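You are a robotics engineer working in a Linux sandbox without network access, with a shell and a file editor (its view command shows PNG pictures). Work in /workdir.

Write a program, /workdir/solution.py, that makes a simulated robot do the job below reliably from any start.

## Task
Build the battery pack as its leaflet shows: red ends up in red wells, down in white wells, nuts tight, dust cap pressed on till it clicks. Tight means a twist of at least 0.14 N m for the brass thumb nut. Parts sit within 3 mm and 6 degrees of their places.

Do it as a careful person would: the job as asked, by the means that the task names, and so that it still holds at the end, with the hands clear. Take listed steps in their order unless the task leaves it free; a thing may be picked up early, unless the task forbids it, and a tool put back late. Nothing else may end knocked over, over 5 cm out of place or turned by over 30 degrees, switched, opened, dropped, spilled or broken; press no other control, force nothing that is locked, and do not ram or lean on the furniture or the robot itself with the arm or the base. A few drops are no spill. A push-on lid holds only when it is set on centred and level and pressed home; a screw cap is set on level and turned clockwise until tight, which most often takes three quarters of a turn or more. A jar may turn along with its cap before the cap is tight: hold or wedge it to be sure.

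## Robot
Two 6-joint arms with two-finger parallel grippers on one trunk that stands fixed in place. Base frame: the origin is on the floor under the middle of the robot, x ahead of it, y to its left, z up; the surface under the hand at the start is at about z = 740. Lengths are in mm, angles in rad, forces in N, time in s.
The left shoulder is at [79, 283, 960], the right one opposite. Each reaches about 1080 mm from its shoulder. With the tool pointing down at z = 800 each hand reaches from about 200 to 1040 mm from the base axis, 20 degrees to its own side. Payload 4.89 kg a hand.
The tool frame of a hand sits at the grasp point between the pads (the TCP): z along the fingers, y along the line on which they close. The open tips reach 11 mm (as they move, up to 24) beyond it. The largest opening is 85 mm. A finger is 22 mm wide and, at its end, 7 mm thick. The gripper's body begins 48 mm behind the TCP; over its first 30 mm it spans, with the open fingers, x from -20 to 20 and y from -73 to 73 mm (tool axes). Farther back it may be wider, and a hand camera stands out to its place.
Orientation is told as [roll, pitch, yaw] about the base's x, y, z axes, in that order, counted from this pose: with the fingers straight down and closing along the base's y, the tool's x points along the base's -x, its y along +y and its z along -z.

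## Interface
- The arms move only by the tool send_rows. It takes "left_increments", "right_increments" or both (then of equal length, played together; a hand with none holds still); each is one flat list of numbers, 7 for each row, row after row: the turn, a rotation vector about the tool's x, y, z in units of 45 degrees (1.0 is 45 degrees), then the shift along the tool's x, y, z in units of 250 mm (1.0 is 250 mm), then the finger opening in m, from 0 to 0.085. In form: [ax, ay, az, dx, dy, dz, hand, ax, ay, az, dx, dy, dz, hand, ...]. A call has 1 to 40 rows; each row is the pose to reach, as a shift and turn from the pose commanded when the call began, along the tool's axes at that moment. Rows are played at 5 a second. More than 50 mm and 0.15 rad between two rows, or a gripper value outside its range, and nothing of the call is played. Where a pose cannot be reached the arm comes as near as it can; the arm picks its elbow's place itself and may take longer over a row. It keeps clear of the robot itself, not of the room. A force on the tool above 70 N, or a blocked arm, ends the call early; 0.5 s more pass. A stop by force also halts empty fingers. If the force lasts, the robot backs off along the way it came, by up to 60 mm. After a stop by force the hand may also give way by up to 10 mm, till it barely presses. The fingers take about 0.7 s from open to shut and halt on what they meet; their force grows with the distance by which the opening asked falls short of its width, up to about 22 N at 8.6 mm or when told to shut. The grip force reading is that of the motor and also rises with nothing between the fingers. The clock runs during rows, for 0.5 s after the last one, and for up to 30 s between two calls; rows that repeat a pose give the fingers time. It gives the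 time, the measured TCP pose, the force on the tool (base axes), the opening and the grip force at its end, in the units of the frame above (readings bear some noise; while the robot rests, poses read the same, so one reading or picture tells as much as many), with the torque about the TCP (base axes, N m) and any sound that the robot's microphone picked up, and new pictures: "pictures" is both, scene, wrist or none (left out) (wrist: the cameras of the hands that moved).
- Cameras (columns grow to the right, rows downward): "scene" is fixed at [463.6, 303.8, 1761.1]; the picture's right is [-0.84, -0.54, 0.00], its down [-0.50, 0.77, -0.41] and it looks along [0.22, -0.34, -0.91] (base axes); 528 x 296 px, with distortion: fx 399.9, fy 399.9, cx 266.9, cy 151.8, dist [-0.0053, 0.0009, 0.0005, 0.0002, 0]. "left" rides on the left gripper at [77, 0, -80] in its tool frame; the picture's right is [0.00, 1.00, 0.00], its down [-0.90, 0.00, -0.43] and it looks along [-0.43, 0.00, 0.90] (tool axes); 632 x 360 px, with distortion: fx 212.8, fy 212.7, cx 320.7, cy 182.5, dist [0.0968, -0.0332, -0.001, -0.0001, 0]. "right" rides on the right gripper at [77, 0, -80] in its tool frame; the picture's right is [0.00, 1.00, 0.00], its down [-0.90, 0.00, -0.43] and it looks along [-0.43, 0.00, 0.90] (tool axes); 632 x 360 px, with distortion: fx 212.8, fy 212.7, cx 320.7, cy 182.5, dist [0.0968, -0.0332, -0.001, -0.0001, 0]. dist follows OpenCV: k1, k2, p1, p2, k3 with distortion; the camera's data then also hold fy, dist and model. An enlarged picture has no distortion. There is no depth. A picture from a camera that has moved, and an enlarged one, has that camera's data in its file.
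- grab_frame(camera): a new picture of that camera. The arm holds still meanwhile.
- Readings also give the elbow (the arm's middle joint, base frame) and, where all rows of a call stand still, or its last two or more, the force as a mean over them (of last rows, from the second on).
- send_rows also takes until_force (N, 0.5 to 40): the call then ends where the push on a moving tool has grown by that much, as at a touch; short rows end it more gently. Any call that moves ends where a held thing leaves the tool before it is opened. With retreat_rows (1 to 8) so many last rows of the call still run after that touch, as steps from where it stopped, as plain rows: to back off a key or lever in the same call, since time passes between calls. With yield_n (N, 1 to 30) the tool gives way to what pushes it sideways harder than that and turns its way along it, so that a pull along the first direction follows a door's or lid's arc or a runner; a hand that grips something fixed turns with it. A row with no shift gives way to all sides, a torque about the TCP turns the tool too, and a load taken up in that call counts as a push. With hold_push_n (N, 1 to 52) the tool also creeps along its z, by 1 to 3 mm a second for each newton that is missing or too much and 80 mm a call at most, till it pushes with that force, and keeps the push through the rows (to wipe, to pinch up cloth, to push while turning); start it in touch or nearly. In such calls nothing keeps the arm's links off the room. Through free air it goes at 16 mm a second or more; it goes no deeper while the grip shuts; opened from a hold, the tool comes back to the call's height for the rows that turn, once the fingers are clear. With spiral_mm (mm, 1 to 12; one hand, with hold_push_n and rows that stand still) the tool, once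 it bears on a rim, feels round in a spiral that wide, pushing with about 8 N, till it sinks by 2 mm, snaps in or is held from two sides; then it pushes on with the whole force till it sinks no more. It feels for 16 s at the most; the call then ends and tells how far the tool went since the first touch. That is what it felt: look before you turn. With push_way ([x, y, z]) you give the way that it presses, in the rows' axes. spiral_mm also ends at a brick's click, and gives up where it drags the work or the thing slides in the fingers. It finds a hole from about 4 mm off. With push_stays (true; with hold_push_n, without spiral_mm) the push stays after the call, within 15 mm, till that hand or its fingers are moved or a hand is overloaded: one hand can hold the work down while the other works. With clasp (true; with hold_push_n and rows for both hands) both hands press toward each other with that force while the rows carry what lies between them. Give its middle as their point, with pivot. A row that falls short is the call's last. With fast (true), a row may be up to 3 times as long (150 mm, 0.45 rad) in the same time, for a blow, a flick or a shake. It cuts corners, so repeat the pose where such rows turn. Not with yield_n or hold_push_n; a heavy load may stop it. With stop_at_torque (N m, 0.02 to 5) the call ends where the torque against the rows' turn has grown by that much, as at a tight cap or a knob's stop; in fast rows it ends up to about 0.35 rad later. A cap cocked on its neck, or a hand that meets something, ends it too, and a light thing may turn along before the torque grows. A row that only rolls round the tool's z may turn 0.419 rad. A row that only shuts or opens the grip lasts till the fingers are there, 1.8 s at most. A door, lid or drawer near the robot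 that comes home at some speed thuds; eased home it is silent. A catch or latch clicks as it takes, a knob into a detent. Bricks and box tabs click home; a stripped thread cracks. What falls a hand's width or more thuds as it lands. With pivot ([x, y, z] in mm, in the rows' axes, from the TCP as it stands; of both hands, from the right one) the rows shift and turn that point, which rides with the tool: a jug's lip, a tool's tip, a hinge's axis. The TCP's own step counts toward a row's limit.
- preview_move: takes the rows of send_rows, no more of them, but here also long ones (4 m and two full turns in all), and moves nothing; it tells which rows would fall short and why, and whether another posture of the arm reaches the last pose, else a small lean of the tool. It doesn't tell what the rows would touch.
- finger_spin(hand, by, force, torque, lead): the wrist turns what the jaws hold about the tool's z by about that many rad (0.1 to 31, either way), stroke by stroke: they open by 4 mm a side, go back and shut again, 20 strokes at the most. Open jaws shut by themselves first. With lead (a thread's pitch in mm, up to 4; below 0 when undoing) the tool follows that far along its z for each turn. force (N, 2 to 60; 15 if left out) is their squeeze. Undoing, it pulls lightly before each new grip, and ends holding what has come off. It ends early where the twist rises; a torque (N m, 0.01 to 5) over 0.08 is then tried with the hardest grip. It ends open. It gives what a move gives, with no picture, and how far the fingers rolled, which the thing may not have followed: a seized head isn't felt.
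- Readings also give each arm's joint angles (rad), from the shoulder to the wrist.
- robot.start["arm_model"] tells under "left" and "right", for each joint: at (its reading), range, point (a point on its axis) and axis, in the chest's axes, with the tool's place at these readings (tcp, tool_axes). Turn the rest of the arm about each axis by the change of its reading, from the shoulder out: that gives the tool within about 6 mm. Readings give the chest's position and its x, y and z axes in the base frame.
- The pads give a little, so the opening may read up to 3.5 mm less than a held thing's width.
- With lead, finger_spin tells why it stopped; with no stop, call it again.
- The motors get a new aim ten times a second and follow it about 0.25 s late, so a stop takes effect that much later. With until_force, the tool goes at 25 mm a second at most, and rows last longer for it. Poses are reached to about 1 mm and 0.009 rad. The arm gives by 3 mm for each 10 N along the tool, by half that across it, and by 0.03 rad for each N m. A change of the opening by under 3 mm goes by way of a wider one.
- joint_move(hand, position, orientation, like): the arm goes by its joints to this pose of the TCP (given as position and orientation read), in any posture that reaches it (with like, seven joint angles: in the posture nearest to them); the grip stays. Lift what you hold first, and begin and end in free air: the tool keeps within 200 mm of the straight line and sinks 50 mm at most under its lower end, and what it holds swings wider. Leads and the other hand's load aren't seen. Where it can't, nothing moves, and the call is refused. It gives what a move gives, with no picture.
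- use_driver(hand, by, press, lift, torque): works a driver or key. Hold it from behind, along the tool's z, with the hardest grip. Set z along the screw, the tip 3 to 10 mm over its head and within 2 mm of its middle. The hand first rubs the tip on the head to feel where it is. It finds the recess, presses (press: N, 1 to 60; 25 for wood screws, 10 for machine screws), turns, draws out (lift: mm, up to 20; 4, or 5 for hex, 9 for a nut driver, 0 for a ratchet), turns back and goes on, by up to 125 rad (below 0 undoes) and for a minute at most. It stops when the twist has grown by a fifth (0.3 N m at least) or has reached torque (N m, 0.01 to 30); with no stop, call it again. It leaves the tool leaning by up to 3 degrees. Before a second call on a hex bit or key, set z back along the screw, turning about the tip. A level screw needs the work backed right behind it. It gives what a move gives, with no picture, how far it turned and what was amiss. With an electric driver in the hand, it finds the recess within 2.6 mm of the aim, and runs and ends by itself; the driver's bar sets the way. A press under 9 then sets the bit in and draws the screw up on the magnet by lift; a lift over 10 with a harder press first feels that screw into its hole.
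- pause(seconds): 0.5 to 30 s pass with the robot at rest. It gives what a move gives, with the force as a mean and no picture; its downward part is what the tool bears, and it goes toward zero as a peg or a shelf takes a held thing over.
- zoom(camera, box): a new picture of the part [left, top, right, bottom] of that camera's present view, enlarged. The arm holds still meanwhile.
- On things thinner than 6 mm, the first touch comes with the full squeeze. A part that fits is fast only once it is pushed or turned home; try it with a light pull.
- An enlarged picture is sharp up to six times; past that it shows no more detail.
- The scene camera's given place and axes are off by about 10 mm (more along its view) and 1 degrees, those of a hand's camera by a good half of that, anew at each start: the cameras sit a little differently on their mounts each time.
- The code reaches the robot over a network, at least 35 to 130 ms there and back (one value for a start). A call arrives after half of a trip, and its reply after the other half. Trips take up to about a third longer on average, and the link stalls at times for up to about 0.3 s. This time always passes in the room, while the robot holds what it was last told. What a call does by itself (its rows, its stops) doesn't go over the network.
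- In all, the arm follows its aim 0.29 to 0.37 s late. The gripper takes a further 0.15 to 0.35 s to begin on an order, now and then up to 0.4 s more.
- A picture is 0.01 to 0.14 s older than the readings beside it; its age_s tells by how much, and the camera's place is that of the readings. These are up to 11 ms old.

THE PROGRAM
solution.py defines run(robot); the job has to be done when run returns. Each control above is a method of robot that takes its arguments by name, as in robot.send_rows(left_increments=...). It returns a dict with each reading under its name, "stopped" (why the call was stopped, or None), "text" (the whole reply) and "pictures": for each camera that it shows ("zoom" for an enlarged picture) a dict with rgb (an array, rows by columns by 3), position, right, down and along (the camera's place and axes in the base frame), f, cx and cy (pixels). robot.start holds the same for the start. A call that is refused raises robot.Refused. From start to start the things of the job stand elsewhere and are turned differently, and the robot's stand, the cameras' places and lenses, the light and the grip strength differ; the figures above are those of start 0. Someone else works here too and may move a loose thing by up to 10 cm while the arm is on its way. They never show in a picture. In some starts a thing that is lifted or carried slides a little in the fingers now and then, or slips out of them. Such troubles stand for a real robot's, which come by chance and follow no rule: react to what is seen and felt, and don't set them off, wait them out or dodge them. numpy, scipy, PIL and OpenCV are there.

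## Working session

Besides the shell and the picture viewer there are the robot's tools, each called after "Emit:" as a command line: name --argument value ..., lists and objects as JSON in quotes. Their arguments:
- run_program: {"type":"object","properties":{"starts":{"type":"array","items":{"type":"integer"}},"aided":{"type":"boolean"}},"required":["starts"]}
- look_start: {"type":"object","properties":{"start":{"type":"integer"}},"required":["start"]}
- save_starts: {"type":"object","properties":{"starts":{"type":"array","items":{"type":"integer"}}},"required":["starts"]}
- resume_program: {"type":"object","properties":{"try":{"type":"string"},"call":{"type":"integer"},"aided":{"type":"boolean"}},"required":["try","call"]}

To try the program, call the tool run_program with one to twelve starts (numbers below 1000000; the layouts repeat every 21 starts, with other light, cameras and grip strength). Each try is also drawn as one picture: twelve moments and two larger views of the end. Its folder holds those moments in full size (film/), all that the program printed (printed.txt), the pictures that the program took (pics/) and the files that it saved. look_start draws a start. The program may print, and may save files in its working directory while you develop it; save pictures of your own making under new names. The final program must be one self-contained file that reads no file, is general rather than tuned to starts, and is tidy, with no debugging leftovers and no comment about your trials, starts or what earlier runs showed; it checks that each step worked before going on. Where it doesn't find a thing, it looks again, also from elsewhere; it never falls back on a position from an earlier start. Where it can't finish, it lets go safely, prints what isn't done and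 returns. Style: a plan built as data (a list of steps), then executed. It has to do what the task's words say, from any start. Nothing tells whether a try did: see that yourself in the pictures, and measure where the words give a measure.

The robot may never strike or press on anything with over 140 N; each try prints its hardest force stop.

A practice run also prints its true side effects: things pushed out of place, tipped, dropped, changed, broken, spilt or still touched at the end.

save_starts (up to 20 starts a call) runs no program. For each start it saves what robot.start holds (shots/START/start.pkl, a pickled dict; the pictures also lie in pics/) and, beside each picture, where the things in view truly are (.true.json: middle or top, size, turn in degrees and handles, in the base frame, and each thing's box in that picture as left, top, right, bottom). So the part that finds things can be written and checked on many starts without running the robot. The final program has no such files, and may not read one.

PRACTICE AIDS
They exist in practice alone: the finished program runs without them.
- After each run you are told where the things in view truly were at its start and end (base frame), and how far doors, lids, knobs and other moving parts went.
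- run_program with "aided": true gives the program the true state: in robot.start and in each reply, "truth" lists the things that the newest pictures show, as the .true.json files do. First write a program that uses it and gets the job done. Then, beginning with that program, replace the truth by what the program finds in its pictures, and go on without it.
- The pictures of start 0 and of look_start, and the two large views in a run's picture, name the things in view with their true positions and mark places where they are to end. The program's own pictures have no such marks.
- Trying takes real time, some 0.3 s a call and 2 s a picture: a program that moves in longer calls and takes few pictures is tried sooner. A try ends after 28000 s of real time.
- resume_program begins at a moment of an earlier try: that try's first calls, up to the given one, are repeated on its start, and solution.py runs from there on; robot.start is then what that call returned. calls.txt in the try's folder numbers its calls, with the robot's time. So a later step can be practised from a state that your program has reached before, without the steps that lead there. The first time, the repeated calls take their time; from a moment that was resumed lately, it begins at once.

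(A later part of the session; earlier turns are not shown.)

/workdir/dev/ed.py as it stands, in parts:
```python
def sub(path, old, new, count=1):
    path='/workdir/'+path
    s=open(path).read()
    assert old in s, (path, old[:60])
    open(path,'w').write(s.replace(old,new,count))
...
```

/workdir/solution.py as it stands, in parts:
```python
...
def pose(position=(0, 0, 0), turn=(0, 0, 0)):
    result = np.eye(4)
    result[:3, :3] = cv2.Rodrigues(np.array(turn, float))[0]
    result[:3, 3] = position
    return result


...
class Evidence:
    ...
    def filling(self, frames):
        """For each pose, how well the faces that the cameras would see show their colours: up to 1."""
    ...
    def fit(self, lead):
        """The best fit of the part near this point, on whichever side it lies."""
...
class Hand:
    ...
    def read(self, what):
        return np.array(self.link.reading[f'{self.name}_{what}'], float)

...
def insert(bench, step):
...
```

```bash
cd /workdir; cat src/d_bench.py src/f_plan.py
```

```text
# ---------------------------------------------------------------- what stands where

KIT = [((GRID,), 1), ((CONTACTS,), 1), ((LID,), 1), ((BOARD,), 1), (CELLS, 6),
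       ((CAP,), 1), ((NUT,), 2), ((SLEEVE,), 2)]
SURVEY_POSES = [(560, 320, 0), (690, 220, 0), (800, 320, 0.2), (800, 110, 0.2), (560, 110, 0)]
SURVEY_BOX = (96, 0, 536, 250)
CARRY = STUD_TOP + 14
VIEWPOINTS = [(0, 15, 250), (-1.55, 15, 165), (0, -55, 165), (1.55, 15, 165)]    # yaw, back, height


@dataclass(eq=False)
class Part:
    shape: Shape
    pose: np.ndarray
    awry: bool = False      # it does not stand upright on the table


def corners(shape, frame, margin):
    """Points that enclose a shape with a margin."""
    points = [[p.x + sx * (p.hx + margin), p.y + sy * (p.hy + margin), z] for p in shape.solids
              for sx in (1, -1) for sy in (1, -1) for z in (p.z0, p.z1)]
    return carry(frame, points)


def clearance(hand, tool, opening, points):
    """How near the hand, coming in along its fingers, and its arm get to these points."""
    links = hand.posture(tool)
    if links is None:
        return -np.inf
    local = carry(inverse(tool), points)
    local = local[np.linalg.norm(local[:, :2], axis=1) < 140]
    camera = np.maximum(CAMERA_BODY.distance(local), local[:, 2] - CAMERA_BODY.z1)
    high = points[points[:, 2] > links[:, 2].min() - 105]
    arm = np.linalg.norm(high[:, None] - links, axis=2) - 65
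    over_table = np.r_[links[:, 2] - 65, carry(tool, CAMERA_CORNERS)[:, 2]] - TABLE
    return min(values.min(initial=40)
               for values in (gripper(opening).distance(local), camera, arm, over_table))


class Bench:
    """The table as the hand cameras have shown it."""

    def __init__(self, robot):
        link = Link(robot)
        self.hands = [Hand(link, 'left'), Hand(link, 'right')]
        self.case = None
        self.fitted = []                    # (shape, pose in the case's frame)
        self.loose = []
        self.astray = None                  # a part that left the fingers or its place, till it is found
        self.first_views = []
        self.failed_grasps = []
        self.ground = np.zeros((0, 3))      # points on top of all that is not a part
        self.mat = None                     # its two far corners
        self.open_mat = None                # where no leaflet stands, on a chart of the mat

    @property
    def pack(self):
        return [(CASE, self.case)] + [(shape, self.case @ seat) for shape, seat in self.fitted]

    @property
    def tall(self):
        return self.ground[self.ground[:, 2] > TABLE + STUD_TOP]

    def other(self, hand):
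        return self.hands[hand is self.hands[0]]

    def things(self, but=None):
        """The (shape, pose) pairs of all parts on the table."""
        return self.pack + [(p.shape, p.pose) for p in self.loose if p is not but]

    def obstacles(self, but=None):
        ground = self.ground[but.shape.beside(but.pose, self.ground) > 5] if but else self.ground
        return np.vstack([ground] + [carry(frame, shape.skin) for shape, frame in self.things(but)])

    # ---- getting about

    def nearest_hand(self, frame):
        return min(self.hands, key=lambda hand: np.linalg.norm((hand.base - frame[:3, 3])[:2]))

    def lifted(self, hand, tool):
        """The pose, raised till the hand and its load clear the studs."""
        points = [carry(tool, (0, 0, 30)), *carry(tool, CAMERA_CORNERS)]
        if hand.held:
            points += [*carry(tool @ hand.grip, hand.held.skin)]
        return hand.within_reach(shift(z=max(0, TABLE + CARRY - np.min(points, 0)[2])) @ tool)

    def travel(self, hand, goal, opening=None, alone=True):
        """Goes up, across and down, round the leaflets, with the other arm out of the way."""
        if alone:
            self.park(self.other(hand))
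        start, end = self.lifted(hand, hand.aim), self.lifted(hand, goal)

        def room(way):
            return min(clearance(hand, tool @ shift(z=30), Hand.OPEN, self.tall)
                       for a, b in zip(way, way[1:]) for tool in hand.line(a, b, np.arange(1, 8) / 8))

        middle = hand.line(start, end, [0.5])[0]
        ways = [[start, end]] + [[start, shift(-back, 0, 30) @ middle, end] for back in (70, 160)]
        way = ways[0] if room(ways[0]) > 12 else max(ways, key=room)
        for tool in [*way, goal]:
            if not np.allclose(tool, hand.aim, atol=0.02) and (tool is not start or
                                                              tool[2, 3] > hand.aim[2, 3] + 3):
                hand.move(tool, 0.65 if hand.held else 1, None if tool is start else opening)

    def park(self, hand):
        if np.linalg.norm((hand.aim - hand.rest)[:3, 3]) > 10:
            self.travel(hand, hand.rest, alone=False)

    # ---- surveying

    def views_of_table(self):
        views = []
        for hand, (x, y, lean) in itertools.product(self.hands, SURVEY_POSES):
            self.travel(hand, tool_pose((x, y * hand.side, 1060), 0, lean), Hand.OPEN)
            views.append(hand.view(SURVEY_BOX))
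        return views

    def views_round(self, hand, middle, points):
        """Pictures of these points from four sides."""
        views = []
        for yaw, back, height in VIEWPOINTS:
            tool = hand.within_reach(pose(middle, (0, 0, yaw)) @ tool_pose((-back, 0, height)))
            while clearance(hand, tool, Hand.OPEN, self.tall) < 20 and tool[2, 3] < TABLE + 380:
                tool = hand.within_reach(shift(-15, 0, 8) @ tool)
            self.travel(hand, tool, Hand.OPEN)
            views.append(hand.look(points))
        return views

    def survey(self):
        """Looks over the whole table and notes the case, the loose parts and all else."""
        views = self.first_views = self.views_of_table()
        for hand in self.hands:
            hand.camera.learn_tint([view for view in views if view.camera is hand.camera])
        self.find_case(self.map_ground(views))
        self.find_parts(self.map_ground(views))
        for thing in self.things():
            self.clear_ground(*thing)

    def chart_mat(self, views):
        return Chart(views, np.mean(self.mat, axis=0), np.ptp(self.mat, axis=0) / 2 + 40)

    def map_ground(self, views):
        """Notes where the mat is and what stands about; returns a chart of the mat."""
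        wide = Chart(views, (730, 0), np.array([430, 700]), 4.0)
        heights, leaflets = wide.relief()
        mat = wide.places[wide.mat()]
        self.mat = mat.min(0), mat.max(0)
        chart = self.chart_mat(views)
        self.open_mat = ~chart.taken_from(wide, leaflets)
        sparse = (np.indices(wide.shape) % 3 == 0).all(0)
        standing = (heights > 0) & (sparse | chart.covers(wide.places) & ~leaflets)
        self.ground = np.c_[wide.places[standing], TABLE + heights[standing]]
        return chart

    def vacant(self, chart, margin):
        """Where on a chart of the mat no leaflet and no known part is."""
        return self.open_mat & np.all([shape.beside(frame, chart.places) > margin
                                       for shape, frame in self.things()], axis=0)

    def clear_ground(self, shape, frame):
        self.ground = self.ground[shape.beside(frame, self.ground) > 7]

    def find_case(self, chart):
        """Finds the case, and calibrates each camera on it."""
        guess = chart.find(CASE, 1, self.open_mat)[0][1]
        for hand in reversed(self.hands):
            views = self.views_round(hand, guess[:3, 3], corners(CASE, guess, 25))
            guesses = [Chart([view], guess[:2, 3], 110).find(CASE, 1)[0][1] for view in views]
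            guess = calibrate(views, [nearest_turn(g, guess, np.pi) for g in guesses])
        self.case = guess

    def find_parts(self, chart):
        """Notes the best matches for the parts of the kit as the loose parts."""
        self.loose = []
        for shapes, count in KIT:
            vacant, found = self.vacant(chart, 6), []
            matches = [(score, Part(shape, frame))
                       for shape in shapes for score, frame in chart.find(shape, 8, vacant)]
            for score, part in sorted(matches, key=lambda match: -match[0]):
                if score > 0.1 and all(apart(part.pose, other.pose) > 15 for other in found):
                    found.append(part)
            self.loose += found[:count]

    # ---- seeking what has gone astray

    def evidence_round(self, shape, middle, half):
        box = middle + np.array(list(itertools.product((half, -half), (half, -half), (30, -30))))
        views = self.views_round(self.nearest_hand(pose(middle)), middle, box)
        return Evidence(views, shape, self.things())

    def leads(self, shape, place):
        """Points at which a part may be: first round this place, then all over the table."""
        near = self.evidence_round(shape, np.r_[place, TABLE + 30], 130)
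        yield from near.leads(place, 150, 2, self.first_views)
        far = Evidence(self.views_of_table(), shape, self.things())
        chart = self.chart_mat(far.views)
        standing = [shape.middle(frame)[:3, 3] for _, frame in chart.find(shape, 4, self.vacant(chart, 16))]
        lying = far.leads(np.mean(self.mat, axis=0), np.ptp(self.mat, axis=0) / 2 + 150, 4, self.first_views)
        for rank, lead in enumerate(standing):
            yield from [lead, *lying[rank:rank + 1]]

    def seek(self):
        """Finds the part that is astray, however it lies, and notes it as loose."""
        shape = CELL_RED_UP if self.astray.shape in CELLS else self.astray.shape
        for lead in self.leads(shape, self.astray.pose[:2, 3]):
            evidence = self.evidence_round(shape, lead, max(shape.radius, shape.height / 2) + 30)
            fit = evidence.fit(lead)
            note(f'seek {lead} fill {evidence.filling(fit.pose[None])[0]:.2f} tilt {tilt(fit.pose):.2f}', fit, pose(lead), shape, evidence.views[-1])
            middle = shape.middle(fit.pose)[:3, 3]
            known = any(np.linalg.norm(other.middle(frame)[:3, 3] - middle) < 9
                        for other, frame in self.things() if other.name == shape.name)
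            if fit.support > 0.52 and evidence.filling(fit.pose[None])[0] > 0.12 and not known:
                awry = tilt(fit.pose) > 0.06 or fit.pose[2, 3] > TABLE + 2.5
                upright = pose((*fit.pose[:2, 3], TABLE), (0, 0, heading(fit.pose)))
                self.loose.insert(0, Part(shape, fit.pose if awry else upright, awry))
                self.astray = None
                return
        raise Trouble(f'the {shape.name} is nowhere to be seen')

    def miss(self, part):
        """Notes that a part is not where it was seen."""
        self.loose.remove(part)
        self.astray = part

    # ---- measuring from close by

    def measure_case(self, hand, extra=()):
        """Brings the pose of the case up to date; extra parts may sit in it beside the fitted ones."""
        def others(case, but=()):
            return [(shape, case @ seat) for shape, seat in inside if shape not in but] + hand.load

        def fit_near(guess, reach):
            whole = refine([view], stack, guess, sigmas, others(guess, PLATES), reach=reach)
            bare = refine([view], CASE, whole.pose, np.minimum(sigmas, PLAY), others(whole.pose))
            return bare if whole.support > 0.35 else whole

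        inside = [*self.fitted, *extra]
        stack = stacked([(shape, seat) for shape, seat in inside if shape in PLATES])
        covered = hand.held in PLATES
        sigmas = UNTURNED if covered else ON_TABLE
        view = hand.look(corners(stack, self.case, 8))
        fit = fit_near(self.case, 1.2)
        for span in () if covered else (6, 30, 110):
            if fit.support > 0.6:
                break
            guesses = [self.case]
            if span > 6:
                view = hand.look(corners(stack, self.case, span))
                matches = Chart([view], self.case[:2, 3], span + 70).find(stack, 2)
                guesses = [nearest_turn(frame, self.case, np.pi) for _, frame in matches]
            for guess in guesses:
                spans = {0: (7.5, 1.5), 1: (7.5, 1.5), 5: (0.18, 0.03)}
                guess = search(view, stack, guess, spans, others(guess, PLATES))
                fit = best_of([fit, fit_near(guess, 2.0)])
        note('case', fit, self.case, CASE, view)
        if fit.support < 0.5:
            raise Trouble('the case is not where it was')
        self.case = fit.pose
        return view

    def overlook(self, extra=()):
        """Measures the case with an empty hand, which stays above it."""
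        hand = self.nearest_hand(self.case)
        yaw = hand.bearing(tool_pose(self.case[:3, 3]))
        above = pose(self.case[:3, 3], (0, 0, yaw)) @ tool_pose((20, 0, 190))
        self.travel(hand, hand.within_reach(above), Hand.OPEN)
        return hand, self.measure_case(hand, extra)

    def measure_part(self, hand, part):
        """Measures a loose part that stands upright; returns the view if it is there."""
        others = self.things(but=part)
        view = hand.look(corners(part.shape, part.pose, 22))
        chart = Chart([view], part.pose[:2, 3], part.shape.radius + 30, 1.0)
        score, match = chart.find(part.shape, 1, near=(part.pose, 20))[0]
        if part.shape in CELLS:
            red = view.share('red', spot(7, 70).outline(70, 1.0)[0], match)
            part.shape = CELL_RED_UP if red > 0.5 else CELL_RED_DOWN
        shape = part.shape

        def fit_at(z, guess):
            spans = {0: (6, 1), 1: (6, 1), 5: (0.2 if shape.period else 0, 0.025)}
            guess = search(view, shape, shift(z=TABLE + z - guess[2, 3]) @ guess, spans, others)
            return refine([view], shape, guess, ON_TABLE, others)

        fit = best_of(fit_at(0, guess) for guess in (match, part.pose))
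        round_foot = shape.solids[0].grown(5).outline(0, 2)[0]
        round_foot = round_foot[view.unhidden(round_foot, fit.pose, [(shape, fit.pose)])]
        if shape.height > 50 and view.share('floor', round_foot, fit.pose) < 0.25:
            fit = fit_at(HOLDER_FLOOR, fit.pose)
        note(f'part {score:.2f}', fit, part.pose, shape, view)
        if fit.support < (0.5 if score > 0.12 else 0.72):
            return None
        part.pose = nearest_turn(fit.pose, part.pose, shape.period)
        return view

    def grip_holds(self, hand):
        """Whether the held part still sits in the fingers as it was gripped."""
        view = hand.look(corners(hand.held, hand.tool @ hand.grip, 6))
        expected = view.tool @ hand.grip
        fit = refine([view], hand.held, expected, (2, 2, FIXED, FIXED, FIXED, FIXED), self.pack,
                     feet=True, axes=view.tool)
        note('grip', fit, expected, hand.held, view)
        return fit.support > 0.35 and np.linalg.norm((fit.pose - expected)[:3, 3]) < 1.7

    def sits_at(self, hand, shape, seat, slack=3.0, all_round=False):
        """Whether the camera of an empty hand over the case shows a part at this seat."""
        if shape is BOARD:
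            above = self.case @ shift(z=155)
            sides = [above @ spin(yaw) @ tool_pose((30, 0, 0)) for yaw in (np.pi / 2, -np.pi / 2)]
            hand.move(hand.within_reach(min(sides, key=hand.awkwardness)))
        self.measure_case(hand, [(shape, seat)] * (shape not in PLATES))
        expected = self.case @ seat
        box = corners(shape, expected, 8)
        views = self.views_round(hand, expected[:3, 3], box) if all_round else [hand.look(box)]
        axes = shape.middle(expected)
        axes = axes @ spin(np.arctan2(*(views[0].frame - axes)[1::-1, 3]))
        raised = search(views[0], shape, expected, {0: (1, 1), 1: (1, 1), 2: (16, 1)}, self.pack)
        fit = best_of(refine(views, shape, shift(z=rise) @ expected, (FIXED, 1, 5, 0.02, FIXED, 0.02),
                             self.pack, axes=axes) for rise in (0, raised[2, 3] - expected[2, 3]))
        note('seated', fit, expected, shape, views[0])
        return fit.support > 0.5 and fit.pose[2, 3] - expected[2, 3] < slack and tilt(fit.pose) < 0.05


# ---------------------------------------------------------------- the plan

ATTEMPTS = 7


@dataclass
class Step:
    text: str
    skill: object
    shape: Shape
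    seat: np.ndarray            # the part's final pose in the case's frame
    mouth: float = STUD_TOP     # height of its foot where it begins to engage
    home: float = 0.0           # a touch below this height means that it is in
    depth: float = 0.0          # it is not lowered beyond this height
    turns: tuple = (0, np.pi)   # turns about its upright axis that leave the seat the same
    crosswise: bool = True      # the fingers have room only when they close across the case
    press_points: tuple = ()    # along the case, where to press on it if it sticks
    slack: float = 3.0          # how far above its seat it counts as set on
    twist: float = 0.0
    failures: int = 0


def red_wells(bench):
    """For each well, whether it is red rather than white."""
    view = bench.overlook()[1]
    rings = [spot(11.4, DECK, '', x, y).outline(DECK, 1.0)[0] for x, y in WELLS]
    shares = [view.share('red', ring, bench.case) for ring in rings]
    note('wells', np.round(shares, 2))
    return [share > 0.3 for share in shares]


def make_plan(reds):
    """The steps of the leaflet, in its order."""
    plan = [Step(f'cell {number}', insert, CELL_RED_UP if red else CELL_RED_DOWN,
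                 shift(x, y, WELL_FLOOR), DECK, DECK - 4, DECK - 6.5, press_points=(0,))
            for number, ((x, y), red) in enumerate(zip(WELLS, reds), 1)]
    plan.append(Step('monitor board', insert, BOARD, shift(z=SLOT_FLOOR), DECK, DECK - 1.3, DECK - 4,
                     press_points=(14, -14, 13, -13)))
    plan += [Step(f'sleeve {number}', insert, SLEEVE, shift(x, 0, DECK), home=45, depth=DECK + 8)
             for number, x in enumerate(STUDS, 1)]
    plan += [Step('cell grid', insert, GRID, shift(z=52), home=55, depth=48),
             Step('contact board', insert, CONTACTS, shift(z=75), home=79, depth=70, press_points=(0,)),
             Step('lid', insert, LID, shift(z=83), home=87, depth=78, press_points=(22, -22))]
    nuts = {number: shift(x, 0, 91) for number, x in enumerate(STUDS, 1)}
    plan += [Step(f'thumb nut {number}', screw_on, NUT, seat, home=100, depth=94,
                  turns=tuple(np.arange(8) * np.pi / 4), crosswise=False, slack=7)
             for number, seat in nuts.items()]
    plan += [Step(f'{verb} nut {number}', tighten, NUT, nuts[number], twist=twist)
             for verb, number, twist in [('snug', 2, SNUG), ('tighten', 1, TIGHTENING),
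                                         ('tighten', 2, TIGHTENING), ('retighten', 1, TIGHTENING)]]
    plan.append(Step('dust cap', press_on, CAP, shift(z=91), 100, 98.5, 88, crosswise=False, slack=9))
    return plan


def empty_hands(bench):
    """Stands whatever is held on the mat."""
    for hand in bench.hands:
        if tilt(hand.aim @ DOWN) > 1.3:
            hand.move(hand.aim @ shift(z=-50))
    for hand in bench.hands:
        if hand.held:
            hand.feel(bench.lifted(hand, hand.aim), 10, 4)
            set_aside(bench, hand)


def carry_out(bench, step):
    """Does a step, starting afresh after any trouble; tells whether it is done."""
    while step.failures < ATTEMPTS:
        try:
            if step.failures:
                empty_hands(bench)
                if not bench.astray and not any(part.awry for part in bench.loose):
                    bench.overlook()
            step.skill(bench, step)
            return True
        except Trouble as trouble:
            print(f'{step.text}: {trouble}')
            step.failures += 1
            if isinstance(trouble, Dropped):
                bench.astray = Part(trouble.shape, trouble.frame)
    return False


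def prepare(bench):
    """Surveys the table and makes the plan; it is empty if the case is not found."""
    for _ in range(3):
        try:
            bench.survey()
            return make_plan(red_wells(bench))
        except Trouble as trouble:
            print(f'survey: {trouble}')
    return []


def stand_clear(bench):
    """Leaves nothing in the fingers and takes the hands away."""
    for hand in bench.hands * 2:
        try:
            empty_hands(bench)
            bench.park(hand)
        except Trouble as trouble:
            print(f'standing clear: {trouble}')


def run(robot):
    bench = Bench(robot)
    plan = prepare(bench)
    undone = list(itertools.dropwhile(lambda step: carry_out(bench, step), plan))
    stand_clear(bench)
    if plan and not undone:
        print('The battery pack is built.')
    else:
        print('Not done:', ', '.join(step.text for step in undone) or 'all steps')
```

```bash
cd /workdir; cat src/e_skills.py
```

```text
# ---------------------------------------------------------------- taking parts up

@dataclass(frozen=True)
class Hold:
    """A way to grip a part."""
    width: float
    tips: float             # height of the finger tips over the part's foot
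    turn: float = 0.0       # from the part's y to the line on which the fingers close
    aside: float = 0.0      # from the part's middle, across that line

    def tool(self, lean):
        tips = (np.copysign(self.aside, lean), 0, self.tips * np.cos(lean) + 11 * abs(np.sin(lean)))
        return spin(self.turn) @ tool_pose(tips, 0, lean) @ shift(z=-tip_reach(self.width))

    @property
    def finger_ends(self):
        """The corners of the finger tips, open and closed, in the tool frame."""
        return [(x, y * (gap / 2 + 7), tip_reach(gap))
                for gap in (self.width, self.opening) for x in (11, -11) for y in (1, -1)]

    @property
    def opening(self):
        return min(self.width + 13, Hand.OPEN)


def plate_holds(length, width):
    return [Hold(width, 1.3), Hold(length, 1.3, np.pi / 2, 27)]


HOLDS = {CELL_RED_UP: [Hold(21, 51)], CELL_RED_DOWN: [Hold(21, 51)],
         BOARD: [Hold(7, 58.5), Hold(52, 50, np.pi / 2)], SLEEVE: [Hold(13, 12)],
         GRID: plate_holds(80, 65), CONTACTS: plate_holds(76, 58), LID: plate_holds(76, 58),
         NUT: [Hold(22, 3)], CAP: [Hold(16, 5), Hold(23, 5, np.pi / 2)]}
LEANS = (0, 0.15, -0.15, 0.3, -0.3, 0.45, -0.45, 0.6, -0.6, 0.8, -0.8, 1.0, -1.0)
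HOVER = 105
TIGHT, SNUG, TIGHTENING = 0.15, 0.06, 0.19      # twists in N m


@dataclass
class Grasp:
    hand: Hand
    part: Part
    hold: Hold
    lean: float
    shape: Shape            # what the part is in the hand, which may take it upside down
    turn: np.ndarray        # from the part's frame to that shape's
    rise: float = 0.0       # to keep the finger tips off what the part lies on
    cost: float = 0.0

    @property
    def tool(self):
        return shift(z=self.rise) @ self.part.pose @ self.turn @ self.hold.tool(self.lean)

    @property
    def bite(self):
        """How far the part stands behind the finger tips."""
        local = carry(inverse(self.tool) @ self.part.pose, self.part.shape.skin)
        return tip_reach(self.hold.width) - local[np.abs(local[:, 0]) < 25, 2].min()

    @property
    def style(self):
        return self.shape, self.hold, self.lean


def seat_for(bench, hand, grip, step):
    """The best of a step's seats that the hand can serve with this grip, or None."""
    best, best_cost = None, np.inf
    for turn in step.turns:
        seat = step.seat @ spin(turn)
        tool = bench.case @ seat @ inverse(grip)
        above = shift(z=STUD_TOP + 14 - seat[2, 3]) @ tool
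        crosswise = step.crosswise and abs((inverse(bench.case) @ tool)[0, 1]) > 0.5
        if tilt(tool @ DOWN) < 0.12 and hand.reaches(tool, above) and not crosswise:
            cost = hand.awkwardness(tool)
            if cost < best_cost:
                best, best_cost = seat, cost
    return best


def grasps_on(hand, part, lean):
    """All grasps with this lean that the hand can reach."""
    ways = [(part.shape, np.eye(4))]
    if part.awry and part.shape in UPSIDE_DOWN:
        ways.append((UPSIDE_DOWN[part.shape], shift(z=part.shape.height) @ pose(turn=(np.pi, 0, 0))))
    floor = max(TABLE, carry(part.pose, part.shape.skin)[:, 2].min()) + 1
    turns = np.arange(0, 2 * np.pi, part.shape.period or np.pi / 12)
    for (shape, flip), hold, turn in itertools.product(ways, HOLDS[part.shape], turns):
        grasp = Grasp(hand, part, hold, lean, shape, flip @ spin(turn))
        if part.awry:
            grasp.rise = max(0, floor - carry(grasp.tool, hold.finger_ends)[:, 2].min())
        tool = grasp.tool
        if (tilt(tool @ DOWN) < 1.1 and grasp.rise < 6 and hand.reaches(tool, shift(z=20) @ tool)
                and carry(hold.tool(lean), CAMERA_CORNERS)[:, 2].min() > 15):
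            yield grasp


def choose_grasp(bench, parts, step):
    """The grasp with most room that, if possible, needs no second grasp."""
    grasps = []
    for part in parts:
        points = bench.obstacles(but=part)
        for lean, hand in itertools.product(LEANS, bench.hands):
            if lean and min((grasp.cost for grasp in grasps), default=np.inf) < 20 + 20 * abs(lean):
                break
            for grasp in grasps_on(hand, part, lean):
                tool, hold, suits = grasp.tool, grasp.hold, grasp.shape is step.shape
                room = clearance(hand, tool, hold.opening, points)
                direct = not (lean or hold.aside or part.awry) and (
                    not suits or seat_for(bench, hand, inverse(hold.tool(0)), step) is not None)
                grasp.cost = (8 * max(0, 5 - room) + 0.3 * max(0, 20 - room) + 20 * (not direct)
                              + 20 * max(abs(lean), tilt(tool @ DOWN)) + 4 * grasp.rise
                              + hand.awkwardness(tool) + 3 * (hand.side * tool[1, 3] < -50)
                              + 2 * HOLDS[part.shape].index(hold) + 8 * (not suits)
                              + 15 * bench.failed_grasps.count(grasp.style))
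                grasps.append(grasp)
    if not grasps:
        raise Trouble(f'no hand reaches the {step.shape.name}')
    return min(grasps, key=lambda grasp: grasp.cost)


def squared(grip):
    """A measured grip as the closing pads leave it: centred, and turned only about their line."""
    pitch = np.arctan2(grip[0, 2], grip[2, 2])
    upright = pose(turn=(0, -pitch, 0)) @ grip
    turn = np.round(heading(upright) / (np.pi / 2)) * np.pi / 2
    return pose(grip[:3, 3] * (1, 0, 1), (0, pitch, 0)) @ spin(turn)


def line_up(bench, grasp):
    """Brings the open fingers just before a part and measures it; tells whether the grasp stands."""
    hand, part = grasp.hand, grasp.part
    shape, planned = part.shape, part.pose
    bench.travel(hand, hand.within_reach(grasp.tool @ shift(z=-HOVER)), Hand.OPEN)
    first = hand.look(corners(shape, planned, 8)) if part.awry else bench.measure_part(hand, part)
    if not first:
        return bench.miss(part)
    if part.shape is not shape or apart(planned, part.pose) > 8 or not hand.reaches(grasp.tool):
        return False
    hand.move(hand.within_reach(grasp.tool @ shift(z=-grasp.bite - 45)), opening=grasp.hold.opening)
    hand.move(grasp.tool @ shift(z=-grasp.bite - 12))
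    second, others = hand.look(corners(shape, part.pose, 8)), bench.things(but=part)
    fit = refine([first, second], shape, part.pose, ON_TABLE, others, part.awry, 2.0)
    near = refine([second], shape, fit.pose, ON_TABLE, others, part.awry)
    note(f'near {fit.support:.2f} {(near.pose - fit.pose)[:2, 3]}', near, part.pose, shape, second)
    if near.support < (0.3 if part.awry else 0.45):
        return bench.miss(part)
    part.pose = nearest_turn(fit.pose, part.pose, shape.period)
    return True


def take(bench, grasp):
    """Picks a part up, unless it has to be sought or planned for anew."""
    def give_up(why):
        bench.failed_grasps.append(grasp.style)
        hand.set_fingers(hold.opening)
        hand.move(hand.aim @ shift(z=-grasp.bite - 10), pace=0.5)
        raise Trouble(f'the fingers {why} the {part.shape.name}')

    hand, part, hold = grasp.hand, grasp.part, grasp.hold
    if not line_up(bench, grasp):
        return
    hand.move(grasp.tool @ shift(z=-grasp.bite - 5))
    if hand.feel(grasp.tool, 4, 3):
        if (inverse(hand.aim) @ grasp.tool)[2, 3] > 3:
            give_up('met something beside')
        hand.move(hand.aim @ shift(z=-0.5))
    grip = squared(inverse(hand.tool) @ part.pose @ grasp.turn)
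    hand.set_fingers(0)
    note(f'gap {hand.gap:.1f}', grip[:3, 3], (inverse(hand.tool) @ part.pose)[:3, 3])
    if not hold.width - 4.5 < hand.gap < hold.width + 2:
        give_up('did not close on')
    hand.held, hand.grip = grasp.shape, grip
    bench.loose.remove(part)
    bench.clear_ground(part.shape, part.pose)
    hand.move(shift(z=20) @ hand.aim, pace=0.3)
    if part.awry:
        set_aside(bench, hand)


def release(hand, widen):
    hand.held = None
    hand.set_fingers(hand.gap + widen)


def free_place(bench, hand):
    """The pose on the mat, in easy reach, at which the held part and the hand have most room."""
    points = bench.obstacles()
    points = points[points[:, 2] > TABLE + 5]
    low, high = bench.mat
    spots = []
    for x, y in itertools.product(np.arange(low[0] + 70, 800, 25), np.arange(low[1] + 70, high[1] - 70, 25)):
        room = np.linalg.norm(points[:, :2] - (x, y), axis=1).min() - hand.held.radius
        spots.append((8 * max(0, 8 - room) - min(room, 60) + 0.03 * np.hypot(x - 600, y), x, y))
    places = []
    for (cost, x, y), yaw in itertools.product(sorted(spots)[:40], np.arange(12) * np.pi / 6):
        place = pose((x, y, TABLE), (0, 0, yaw))
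        tool = place @ inverse(hand.grip)
        if hand.reaches(tool, shift(z=130) @ tool):
            room = clearance(hand, tool, Hand.OPEN, points)
            places.append((cost + 8 * max(0, 12 - room) + 4 * hand.awkwardness(tool), place))
    if not places:
        raise Trouble(f'there is no free spot for the {hand.held.name}')
    return min(places, key=lambda pair: pair[0])[1]


def set_aside(bench, hand):
    """Stands the held part on the mat."""
    part = Part(hand.held, free_place(bench, hand))
    bench.travel(hand, shift(z=25) @ part.pose @ inverse(hand.grip))
    hand.feel(shift(z=-4) @ part.pose @ inverse(hand.grip), 2.5, 1.5)
    note('aside', part.pose[:2, 3], (hand.tool @ hand.grip)[2, 3] - TABLE)
    release(hand, 11)
    bench.loose.insert(0, part)
    hand.move(hand.aim @ shift(z=-45), pace=0.5)


MEETING = pose((540, 0, 1050), (0, 0, np.radians(30)))


def turn_over(bench, giver):
    """Passes a cell to the other hand, which grips its other end."""
    taker, hold = bench.other(giver), HOLDS[giver.held][0]
    nominal = inverse(hold.tool(0))
    flip = shift(z=giver.held.height) @ pose(turn=(np.pi, 0, 0))
    cell = MEETING @ pose(turn=(-giver.side * np.pi / 2, 0, 0)) @ shift(z=-giver.held.height / 2)
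    bench.travel(giver, pose(cell[:3, 2] * 100) @ cell @ inverse(giver.grip))
    bench.travel(taker, cell @ flip @ inverse(nominal) @ shift(z=-50), hold.opening + 6, alone=False)
    giver.move(cell @ inverse(giver.grip))
    goal = nearest_turn(giver.tool @ giver.grip, cell, 0) @ flip @ inverse(nominal)
    taker.move(goal @ shift(z=-30))
    if taker.feel(goal, 4, 3):
        taker.move(goal @ shift(z=-50))
        raise Trouble('the hands did not meet')
    grip = inverse(taker.tool) @ giver.tool @ giver.grip @ flip
    taker.set_fingers(0)
    note(f'gap {taker.gap:.1f}', taker.read('contact_force'))
    if abs(taker.gap - giver.gap) > 3:
        taker.set_fingers(hold.opening)
        taker.move(goal @ shift(z=-50))
        raise Trouble('the cell was not taken over')
    taker.held = CELL_RED_DOWN if giver.held is CELL_RED_UP else CELL_RED_UP
    taker.grip = squared(nearest_turn(grip, nominal, 0))
    release(giver, 15)
    giver.move(giver.aim @ shift(z=-110))
    bench.park(giver)
    return taker


def fetch(bench, step):
    """Ends with the step's part in a hand that can serve its seat."""
    for _ in range(16):
        hand = next((hand for hand in bench.hands if hand.held), None)
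        kind = [part for part in bench.loose if part.shape.name == step.shape.name]
        if bench.astray:
            bench.seek()
        elif hand is None and not kind:
            bench.astray = Part(step.shape, bench.case)
        elif hand is None:
            ranks = [[p for p in kind if p.awry], [p for p in kind if p.shape is step.shape], kind]
            take(bench, choose_grasp(bench, next(filter(None, ranks)), step))
        elif hand.held is not step.shape:
            turn_over(bench, hand)
        elif seat_for(bench, hand, hand.grip, step) is None:
            set_aside(bench, hand)
        else:
            return hand, seat_for(bench, hand, hand.grip, step)
    raise Trouble(f'no {step.shape.name} could be taken up')


# ---------------------------------------------------------------- fitting parts

def search_offsets(spacing):
    """Small shifts to try one after another, the nearest first."""
    offsets = [np.zeros(2)] * 2
    for radius, count in ((spacing, 5), (2 * spacing, 9)):
        angles = np.arange(count) * 4 * np.pi / count
        offsets += list(radius * np.c_[np.cos(angles), np.sin(angles)])
    return offsets


def lower_in(bench, hand, step, seat):
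    """Brings the held part over its seat and lowers it, by touch, till it is in."""
    def tool_at(z, offset=(0, 0)):
        return bench.case @ shift(*offset, z - seat[2, 3]) @ seat @ inverse(hand.grip)

    def foot():
        return (inverse(bench.case) @ hand.tool @ hand.grip)[:3, 3]

    bench.travel(hand, tool_at(CARRY))
    if not bench.grip_holds(hand) and not step.failures:
        raise Trouble(f'the {step.shape.name} has slid in the fingers')
    bench.measure_case(hand)
    hand.move(tool_at(CARRY - 2))
    if hand.feel(tool_at(step.mouth + 4), 4, 4):
        raise Trouble(f'the {step.shape.name} met something above its place')
    offsets = search_offsets(0.7)
    offset, level = offsets.pop(0), step.mouth
    for _ in range(24):
        hand.move(tool_at(level + 2, offset))
        before = foot()
        touched = hand.feel(tool_at(step.depth, offset), 3, 1.5)
        level = foot()[2]
        note(f'peck {offset.round(1)} from {(before - seat[:3, 3]).round(2)} to {(foot() - seat[:3, 3]).round(2)}', touched,
             hand.read('contact_force'), hand.read('ft_torque'))
        if not touched or level < step.home:
            return
        if level < step.mouth - 2:
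            rub = (hand.push() @ bench.case[:3, :3])[:2]
            offset = (foot() - seat[:3, 3])[:2] + 0.5 * rub / max(1, np.linalg.norm(rub))
            note('rub', rub)
        elif offsets and level < step.mouth + 4:
            offset = offsets.pop(0)
        else:
            break
    raise Trouble(f'the {step.shape.name} does not go in')


def withdraw(bench, hand):
    """Takes the fingers straight up, away from the pack, and opens them."""
    hand.move(shift(z=25) @ hand.aim, pace=0.4)
    hand.move(bench.lifted(hand, hand.aim))
    hand.set_fingers(Hand.OPEN)


def let_go(bench, hand, widen):
    bench.astray = Part(*hand.load[0])
    release(hand, widen)


def note_fitted(bench, step, seat):
    bench.fitted.append((step.shape, seat))
    bench.astray = None


def tamp(bench, hand, step, x, force):
    """Presses on the top of a part with the shut finger tips."""
    top = bench.case @ step.seat @ shift(x, 0, step.shape.levels[-1])
    tool = min((top @ spin(yaw) @ Hold(0, 0).tool(0) for yaw in (0, np.pi)), key=hand.awkwardness)
    bench.travel(hand, shift(z=25) @ tool, 0)
    hand.feel(shift(z=-force / 3) @ tool, force, 1.5)
    note('tamp', hand.tool[2, 3] - tool[2, 3], hand.read('contact_force'))
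    withdraw(bench, hand)


def in_place_already(bench, step):
    """Whether a part that left the fingers earlier has found its seat after all."""
    if not bench.astray or apart(bench.astray.pose, bench.case @ step.seat) > 25:
        return False
    try:
        return bench.sits_at(bench.overlook()[0], step.shape, step.seat, step.slack, True)
    except Trouble:
        return False


def insert(bench, step):
    if in_place_already(bench, step):
        return note_fitted(bench, step, step.seat)
    hand, seat = fetch(bench, step)
    lower_in(bench, hand, step, seat)
    let_go(bench, hand, 5)
    withdraw(bench, hand)
    for x in [*step.press_points, None]:
        if bench.sits_at(hand, step.shape, seat):
            return note_fitted(bench, step, seat)
        if x is not None:
            tamp(bench, hand, step, x, 7)
    raise Trouble(f'the {step.shape.name} does not sit in its place')


def round_nut(bench, hand, foot):
    """The tool pose at which the fingers stand round a nut with its foot at this pose in the case."""
    place = (bench.case @ foot)[:3, 3]
    return pose(place, (0, 0, hand.bearing(tool_pose(place)))) @ HOLDS[NUT][0].tool(0)


def screw_on(bench, step):
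    """Sets a nut on its stud and runs it down to just above the lid, which would rock under it."""
    if in_place_already(bench, step):
        hand = bench.nearest_hand(bench.case)
        bench.travel(hand, shift(z=30) @ round_nut(bench, hand, step.seat), 32)
    else:
        hand, seat = fetch(bench, step)
        lower_in(bench, hand, step, seat)
        let_go(bench, hand, 8)
    rise = THREAD_TOP - step.seat[2, 3]
    hand.move(round_nut(bench, hand, step.seat @ shift(z=rise)))
    left, stopped = (rise - 0.2) / PITCH * 2 * np.pi, None
    while left > 0.3 and not stopped:
        turned, stopped = hand.twirl(min(left, 31), SNUG)
        left -= max(turned, 1)
    withdraw(bench, hand)
    if not bench.sits_at(hand, NUT, step.seat, 2.2):
        raise Trouble('the nut did not run down its thread')
    note_fitted(bench, step, step.seat)


def resists(hand, torque):
    """Whether the nut between the fingers stands still under this twist."""
    start, opening = hand.tool, hand.opening
    hand.set_fingers(0)
    stopped = hand.play([hand.aim @ spin(0.03 * row) for row in range(1, 11)], stop_at_torque=torque)
    turned = np.linalg.norm(turn_of(inverse(start) @ hand.tool))
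    note('resists', stopped, turned, hand.read('ft_torque'), hand.gap, hand.read('finger_force'))
    hand.set_fingers(opening)
    return bool(stopped) and turned < 0.2


def tighten(bench, step):
    hand = bench.nearest_hand(bench.case)
    bench.travel(hand, bench.lifted(hand, round_nut(bench, hand, step.seat)), Hand.OPEN)
    bench.measure_case(hand)
    hand.move(shift(z=25) @ round_nut(bench, hand, step.seat), opening=32)
    if hand.feel(round_nut(bench, hand, step.seat), 4, 3):
        withdraw(bench, hand)
        raise Trouble('the fingers met something beside the nut')
    for _ in range(3):
        stopped = hand.twirl(12, step.twist)[1]
        if stopped and (step.twist < TIGHT or resists(hand, TIGHT)):
            withdraw(bench, hand)
            return bench.measure_case(hand)
    withdraw(bench, hand)
    raise Trouble('the nut is not tight')


def press_on(bench, step):
    """Sets the cap on and presses it till it clicks, with the finger tips if the grip is too weak."""
    def clicked():
        return any('snap' in sound or 'click' in sound for sound in hand.link.sounds)

    hand = bench.nearest_hand(bench.case)
    if not in_place_already(bench, step):
        hand.link.sounds.clear()
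        hand, seat = fetch(bench, step)
        lower_in(bench, hand, step, seat)
        hand.feel(shift(z=-15) @ hand.aim, 25, 1)
        note('pressed', (inverse(bench.case @ seat) @ hand.tool @ hand.grip)[:3, 3], hand.read('contact_force'))
        let_go(bench, hand, 5)
        withdraw(bench, hand)
    if not clicked():
        tamp(bench, hand, step, 0, 38)
    if not bench.sits_at(hand, CAP, step.seat, 3 if clicked() else 1.5):
        raise Trouble('the cap is not pressed home')
    note_fitted(bench, step, step.seat)
```

```bash
cd /workdir; cat mk.py dev/hook.py dev/drop.py dev/ed.py dev/seeks.sh; ls dev runs
```

```text
"""mk.py [hook] [extra...] [resume=RUN:step_text] [stop=step_text]"""
import glob,sys,re,pickle,zlib,base64
text=''.join(open(f).read() for f in sorted(glob.glob('/workdir/src/[a-z]_*.py')))
for extra in sys.argv[1:]:
    if extra.startswith('resume='):
        run,step=extra[7:].split(':')
        raw=open(glob.glob(f'/workdir/runs/{run}/state_{step}.pkl')[0],'rb').read()
        text+=f'\nSTATE = {base64.b64encode(zlib.compress(raw))!r}\n'
        print('resume at call',pickle.loads(raw)['call'])
    elif extra.startswith('stop='): text+=f'\nSTOP_AT = {extra[5:].replace("_"," ")!r}\n'
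    else: text+=open(f'/workdir/dev/{extra}.py').read()
open('/workdir/solution.py','w').write(text)
compile(text,'solution.py','exec')
print(len(text.splitlines()),'lines')


# ---- development hook
import pickle, time as _time, traceback
np.set_printoptions(precision=2, suppress=True, linewidth=200)
_S = dict(n=0, link=None, log=[], t0=_time.time(), bench=None)
_F = open('log.txt', 'w')
def note(text, *rest):
    t = _S['link'].reading['time_s'] if _S['link'] else 0
    if rest and isinstance(rest[0], Fit):
        fit, before = rest[:2]
        d = inverse(before) @ fit.pose
        line = f'{text} sup {fit.support:.2f}/{fit.count} at {fit.pose[:3, 3]} d {d[:3, 3]} {np.degrees(turn_of(d))}'
        shape = rest[2] if len(rest) > 2 else CASE
        view = rest[3] if len(rest) > 3 else _S['view']
        _S['n'] += 1
        im = view.rgb.copy()
        pts = [view.project(m[1], fit.pose) for m in fit.matches if m[0] is view]
        pts = pts[0] if pts else expected_edges(view, shape, fit.pose, (), False)[1]
        for u, v in pts:
            cv2.circle(im, (int(round(u * 16)), int(round(v * 16))), 12, (255, 0, 255) if shape.name != 'cell' else (0, 255, 255), -1, cv2.LINE_AA, 4)
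        cv2.putText(im, f"{_S['n']} {text} {fit.support:.2f}", (5, 18), 0, 0.6, (0, 0, 0), 2)
        cv2.imwrite(f"o{_S['n']:03d}.jpg", im[..., ::-1])
        line = f"#{_S['n']} v{view.index} " + line
    else:
        line = ' '.join(str(x) for x in (text, *rest))
    _F.write(f"{t:6.1f} c{_S.get('calls', 0)} {line}\n"); _F.flush()
_do = Link.do
def _do2(self, control, **a):
    _S['link'] = self
    r = _do(self, control, **a)
    _S['calls'] = _S.get('calls', 0) + 1
    if r.get('stopped') and 'until_force' not in a: note('STOP', r['stopped'])
    for k in r:
        if 'sound' in k or 'hear' in k: note('SOUND', k, r[k])
    return r
Link.do = _do2
_view = Hand.view
def _view2(self, box):
    picture = self.link.do('zoom', camera=self.name, box=[int(v) for v in box])['pictures']['zoom']
    v = View(picture, self.camera, self.tool, round(self.gap))
    v.index = len(_S['log'])
    pic = {k: x for k, x in picture.items() if k != 'rgb'}
    _S['log'].append(dict(pic=pic, call=_S['calls'], side=self.name, tool=self.tool, gap=self.gap, error=self.camera.error, mat=self.camera.mat,
                          held=_name(self.held), grip=self.grip, truth=self.link.reading.get('truth'),
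                          known=[(_name(s), f) for s, f in _S['bench'].things()] if _S['bench'] and _S['bench'].case is not None else []))
    _S['view'] = v
    return v
Hand.view = _view2
_cal = calibrate
def calibrate(views, guesses):
    case = _cal(views, guesses); c = views[0].camera
    note('calib', c.error[:3, 3], turn_of(c.error) * 1000, case[:2, 3], round(np.degrees(heading(case)), 2))
    return case
_take = take
def take(bench, g):
    note(f'grasp {g.hand.name} {g.part.shape.name} at {g.part.pose[:2, 3]} cost {g.cost:.1f} yaw {yaw_of(g.tool):.2f} lean {g.lean} w {g.hold.width} tilt {tilt(g.tool @ DOWN):.2f} rise {g.rise:.1f}')
    return _take(bench, g)
_survey = Bench.survey
def _survey2(self):
    _S['bench'] = self
    _survey(self)
    note('survey', [(p.shape.name[:7], *p.pose[:2, 3].astype(int).tolist()) for p in self.loose])
Bench.survey = _survey2
def _name(shape): return shape and [k for k, x in globals().items() if x is shape][0]
_carry_out = carry_out
def carry_out(bench, step):
    note('==', step.text)
    if step.text == globals().get('STOP_AT'): return False
    ok = _carry_out(bench, step)
    T = bench.hands[0].link.reading.get('truth')
    if T and (step.shape in (NUT, LID, BOARD, CAP)):
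        note('truth', [(t['name'][-4:], *map(int, t['centre']), int(t['yaw']), t['tilt']) for t in T if t['name'][-3:] in ('nut', 'ase', 'lid', 'cap') and t['centre'][2] > 760 or 'monitor' in t['name'] and step.shape is BOARD])
    return ok
_print = print
def print(*a):
    note('PRINT', *a); _print(*a)
_run = run
def run(robot):
    try:
        _run(robot)
    except Exception:
        note(traceback.format_exc()); _print(traceback.format_exc()[-700:])
    finally:
        note('real', round(_time.time() - _S['t0']), 'cpu', round(_time.process_time()))
        pickle.dump(_S['log'], open('views.pkl', 'wb'))


# ---- development: let parts fall on purpose
_lower_in = lower_in
_rng = None
def lower_in(bench, hand, step, seat):
    global _rng
    if _rng is None:
        _rng = np.random.default_rng(int(bench.case[0, 3] * 7 + globals().get('SEED', 0)))
    chance = 0.2 if step.shape in CELLS else 0.95
    if not getattr(step, 'dropped', 0) and _rng.random() < chance:
        step.dropped = 1
        here = hand.tool @ hand.grip
        target = bench.case @ seat
        if _rng.random() < 0.5:
            place = target[:2, 3] + _rng.normal(0, 18, 2)
        else:
            place = here[:2, 3] + _rng.uniform(0.1, 0.9) * (target - here)[:2, 3]
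        way = (target - here)[:2, 3]; way /= np.linalg.norm(way)
        speed = _rng.uniform(2, 25)
        start = target.copy(); start[:3, 3] = (*(place - way * speed * 1.5), TABLE + CARRY)
        tool = hand.within_reach(start @ inverse(hand.grip))
        bench.travel(hand, tool)
        shape, hand.held = hand.held, None
        hand.opening = min(hand.gap + 12, 85)
        hand.play([shift(*(way * speed * k), 0) @ tool for k in (1, 2, 3, 4)])
        note('INJECT', shape.name, place, speed)
        raise Dropped(shape, shift(*(way * speed * 1.5), 0) @ tool @ hand.grip)
    return _lower_in(bench, hand, step, seat)
_seek = Bench.seek
def _seek2(self):
    name = self.astray.shape.name
    def tell():
        T = self.hands[0].link.reading.get('truth') or []
        key = {'cell': 'purple', 'cell grid': 'grid'}.get(name, name)
        note('  truth', [(*map(int, t['centre']), int(t['yaw']), t['tilt']) for t in T if key in t['name']])
    try:
        _seek(self)
    finally:
        tell()
    p = self.loose[0]
    note('  found', p.shape.middle(p.pose)[:3, 3], np.degrees(tilt(p.pose)).round(), p.awry)
Bench.seek = _seek2
ATTEMPTS = 4

def sub(path, old, new, count=1):
    path='/workdir/'+path
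    s=open(path).read()
    assert old in s, (path, old[:60])
    open(path,'w').write(s.replace(old,new,count))
def between(path, a, b, new):
    path='/workdir/'+path
    s=open(path).read()
    i=s.index(a); j=s.index(b,i) if b else len(s)
    open(path,'w').write(s[:i]+new+s[j:])
for d in "$@"; do echo "== $d"; awk '/nowhere/{exit} /seek|  truth|found|INJECT|aside|DROP/' runs/$d/log.txt | awk '/INJECT|DROP/{skip=($4=="cell" && $5!="grid")} !skip' | sed -E 's/ c[0-9]+ / /; s/ at \[.*//; s/ +/ /g' | cut -c1-150 | head -${N:-16}; done
dev:
P.pkl
P2.pkl
b1.py
b2.py
backside.py
c1.py
c2.py
c3.py
c4.py
drop.py
ed.py
errors.pkl
explore1.py
g1.py
g2.py
g3.py
geo.py
hook.py
k1.py
k2.py
k3.py
k4.py
lib.py
nut1.py
nut2.py
probe.py
s1.py
s2.py
s3.py
seeks.sh
t1.py
t2.py
t3.py
t4.py
t5.py
t6.py
t7.py

runs:
001_start0
003_start0
004_start0
005_start0
006_start0
006_start1
006_start2
006_start3
006_start4
006_start5
006_start6
006_start7
006_start8
006_start9
007_start0
008_start0
008_start4
008_start9
009_start0
009_start1
009_start2
009_start3
010_start0
011_start0
011_start1
011_start2
011_start3
011_start4
011_start5
011_start6
011_start7
011_start8
011_start9
012_start4
013_start0
013_start1
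013_start2
013_start4
013_start5
013_start8
013_start9
014_start0
014_start3
014_start6
014_start7
014_start8
014_start9
015_start0
015_start3
015_start6
015_start7
015_start8
015_start9
```

```bash
cd /workdir; cp -r src src_015; python3 - <<'E'
import sys; sys.path.insert(0,'dev')
from ed import *
sub('src/d_bench.py',"if fit.support > 0.52 and evidence.filling(fit.pose[None])[0] > 0.12 and not known:","if fit.support > 0.52 and evidence.filling(fit.pose[None])[0] > 0.01 and not known:")
s=open('mk.py').read()
s=s.replace("for extra in sys.argv[1:]:","""if len(sys.argv)==1:
    import ast
    lines=text.split('\\n')
    for n in ast.walk(ast.parse(text)):
        if isinstance(n,ast.Expr) and isinstance(n.value,ast.Call) and getattr(n.value.func,'id','')=='note':
            for i in range(n.lineno-1,n.end_lineno): lines[i]=None
    text='\\n'.join(l for l in lines if l is not None)
for extra in sys.argv[1:]:""")
open('mk.py','w').write(s)
E
python3 mk.py; grep -n "note(" solution.py; python3 -m pyflakes solution.py; python3 mk.py hook drop; cat dev/k4.py; grep -h "seek" runs/015_start*/log.txt | sed -E 's/ at \[.*//' | awk '{print $(NF-5), $(NF-4), $(NF-1), $NF}' | head -80 | paste - - - -
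```

```text
1930 lines
2078 lines
"""replay the seeks of runs offline: leads of the wide round, fits of close rounds near the truth"""
from lib import *
import re
cv2.setNumThreads(1)
np.set_printoptions(precision=0,suppress=True,linewidth=200)
def job(run,only):
    R=Run(run);log=open(R.dir+'/log.txt').read().splitlines();out=[]
    for k,l in enumerate(log):
        if not re.search('INJECT|DROP',l): continue
        name=re.search(r'(?:INJECT|DROP) (.*?) \[',l)[1]
        if only and not re.search(only,name): continue
        shape=[s for s in NAMES.values() if s.name==name][0]
        place=np.array(re.findall(r'\[(.*?)\]',l)[0].split(),float)[:2]
        rest=[]
        for x in log[k+2:]:
            if re.search('INJECT|DROP|found|nowhere| == ',x): break
            if ' seek ' in x: rest.append((int(re.search(r' v(\d+) ',x)[1]),np.array(re.findall(r'\[(.*?)\]',x)[0].split(),float)))
        if not rest: continue
        i=rest[0][0]
        known=[(globals()[n],f) for n,f in R.L[i]['known']]
        ts=[x[2] for x in true_things([t for e in R.L[i-7:rest[-1][0]+1] for t in e['truth']][::-1]) if x[0].name==name]
        st=max(ts,key=lambda t:min([np.linalg.norm(s.middle(f)[:3,3]-t['centre']) for s,f in known if s.name==name],default=0))
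        c=np.array(st['centre'])
        L=Evidence([R[j] for j in range(i-7,i-3)],shape,known).leads(place,150,2,[R[j] for j in range(10)])
        text=f'{run} v{i} {name} {c} {st["tilt"]} off {np.linalg.norm(c[:2]-place):.0f} leads '+' '.join(str(l-c) for l in L)
        j,lead=min(rest,key=lambda r:np.linalg.norm(r[1]-c))
        lead=min([lead]+L,key=lambda l:np.linalg.norm(l-c)) if np.linalg.norm(lead-c)>35 else lead
        t0=time.process_time()
        ev=Evidence([R[n] for n in range(j-3,j+1)],shape,known);f=ev.fit(lead)
        print(text,f'| v{j} fit',(shape.middle(f.pose)[:3,3]-c).round(1).tolist(),round(np.degrees(tilt(f.pose))),f'sup {f.support:.2f} fill {ev.filling(f.pose[None])[0]:.2f} t {time.process_time()-t0:.0f}',flush=True)
if __name__=='__main__':
    from multiprocessing import Pool
    Pool(2).starmap(job,[(r,sys.argv[1]) for r in sys.argv[2:]],1)
fill 0.73 sup 0.77/1281	fill 0.18 sup 0.21/1224	fill 0.31 sup 0.29/1208	fill 0.66 sup 0.82/1319
fill 0.83 sup 0.81/1275	fill 0.40 sup 0.71/1225	fill 0.39 sup 0.84/1221	fill 0.71 sup 0.79/1314
fill 0.98 sup 0.17/802	fill 1.00 sup 0.00/822	fill 0.66 sup 0.93/816	fill 0.52 sup 0.87/817
fill 0.89 sup 0.93/2122	fill 0.40 sup 0.85/1219	fill 0.08 sup 0.30/810	fill 0.09 sup 0.19/300
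fill 0.18 sup 0.28/759	fill 0.03 sup 0.21/212	fill -0.12 sup 0.56/98	fill -0.02 sup 0.27/424
fill -0.18 sup 0.20/185	fill 0.18 sup 0.32/814	fill 0.20 sup 0.34/144	fill 0.04 sup 0.27/403
fill 0.08 sup 0.30/785	fill 0.02 sup 0.20/397	fill -0.03 sup 0.32/376	fill -0.24 sup 0.25/447
fill 0.15 sup 0.25/101	fill -0.17 sup 0.37/164	fill 0.16 sup 0.28/814	fill 0.08 sup 0.26/304
fill 0.15 sup 0.32/803	fill 0.08 sup 0.26/195	fill -0.13 sup 0.34/116	fill -0.12 sup 0.36/363
fill 0.10 sup 0.31/113	fill -0.15 sup 0.17/239	fill 0.65 sup 0.86/1346	fill 0.07 sup 0.26/451
fill 0.29 sup 0.35/596	fill 0.12 sup 0.24/453	fill 0.10 sup 0.32/438	fill 0.04 sup 0.31/696
fill 0.10 sup 0.29/618	fill 0.36 sup 0.37/704	fill 0.03 sup 0.38/408	fill 0.31 sup 0.30/671
fill 0.08 sup 0.33/450	fill 0.21 sup 0.24/533	fill 0.04 sup 0.31/729	fill 0.20 sup 0.15/604
fill 0.36 sup 0.31/736	fill 0.09 sup 0.29/447	fill 0.27 sup 0.31/613	fill 0.04 sup 0.27/447
fill 0.26 sup 0.23/548	fill -0.07 sup 0.23/742	fill 0.07 sup 0.31/609	fill 0.36 sup 0.43/668
fill 0.44 sup 0.78/1220	fill 0.38 sup 0.80/750	fill 0.88 sup 0.28/763	fill 1.00 sup 0.00/823
fill 0.92 sup 0.22/823	fill 0.91 sup 0.26/728	fill 0.96 sup 0.22/750	fill 1.00 sup 0.00/819
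fill 0.94 sup 0.16/823	fill 1.00 sup 0.00/816	fill 0.91 sup 0.32/749	fill 0.93 sup 0.29/824
fill 0.95 sup 0.21/751	fill 0.99 sup 0.11/824	fill 0.97 sup 0.26/718	fill 1.00 sup 0.00/822
fill 0.93 sup 0.31/749	fill 0.97 sup 0.24/743	fill 0.70 sup 0.16/673	fill 1.00 sup 0.00/823
python3.13: No module named pyflakes
```

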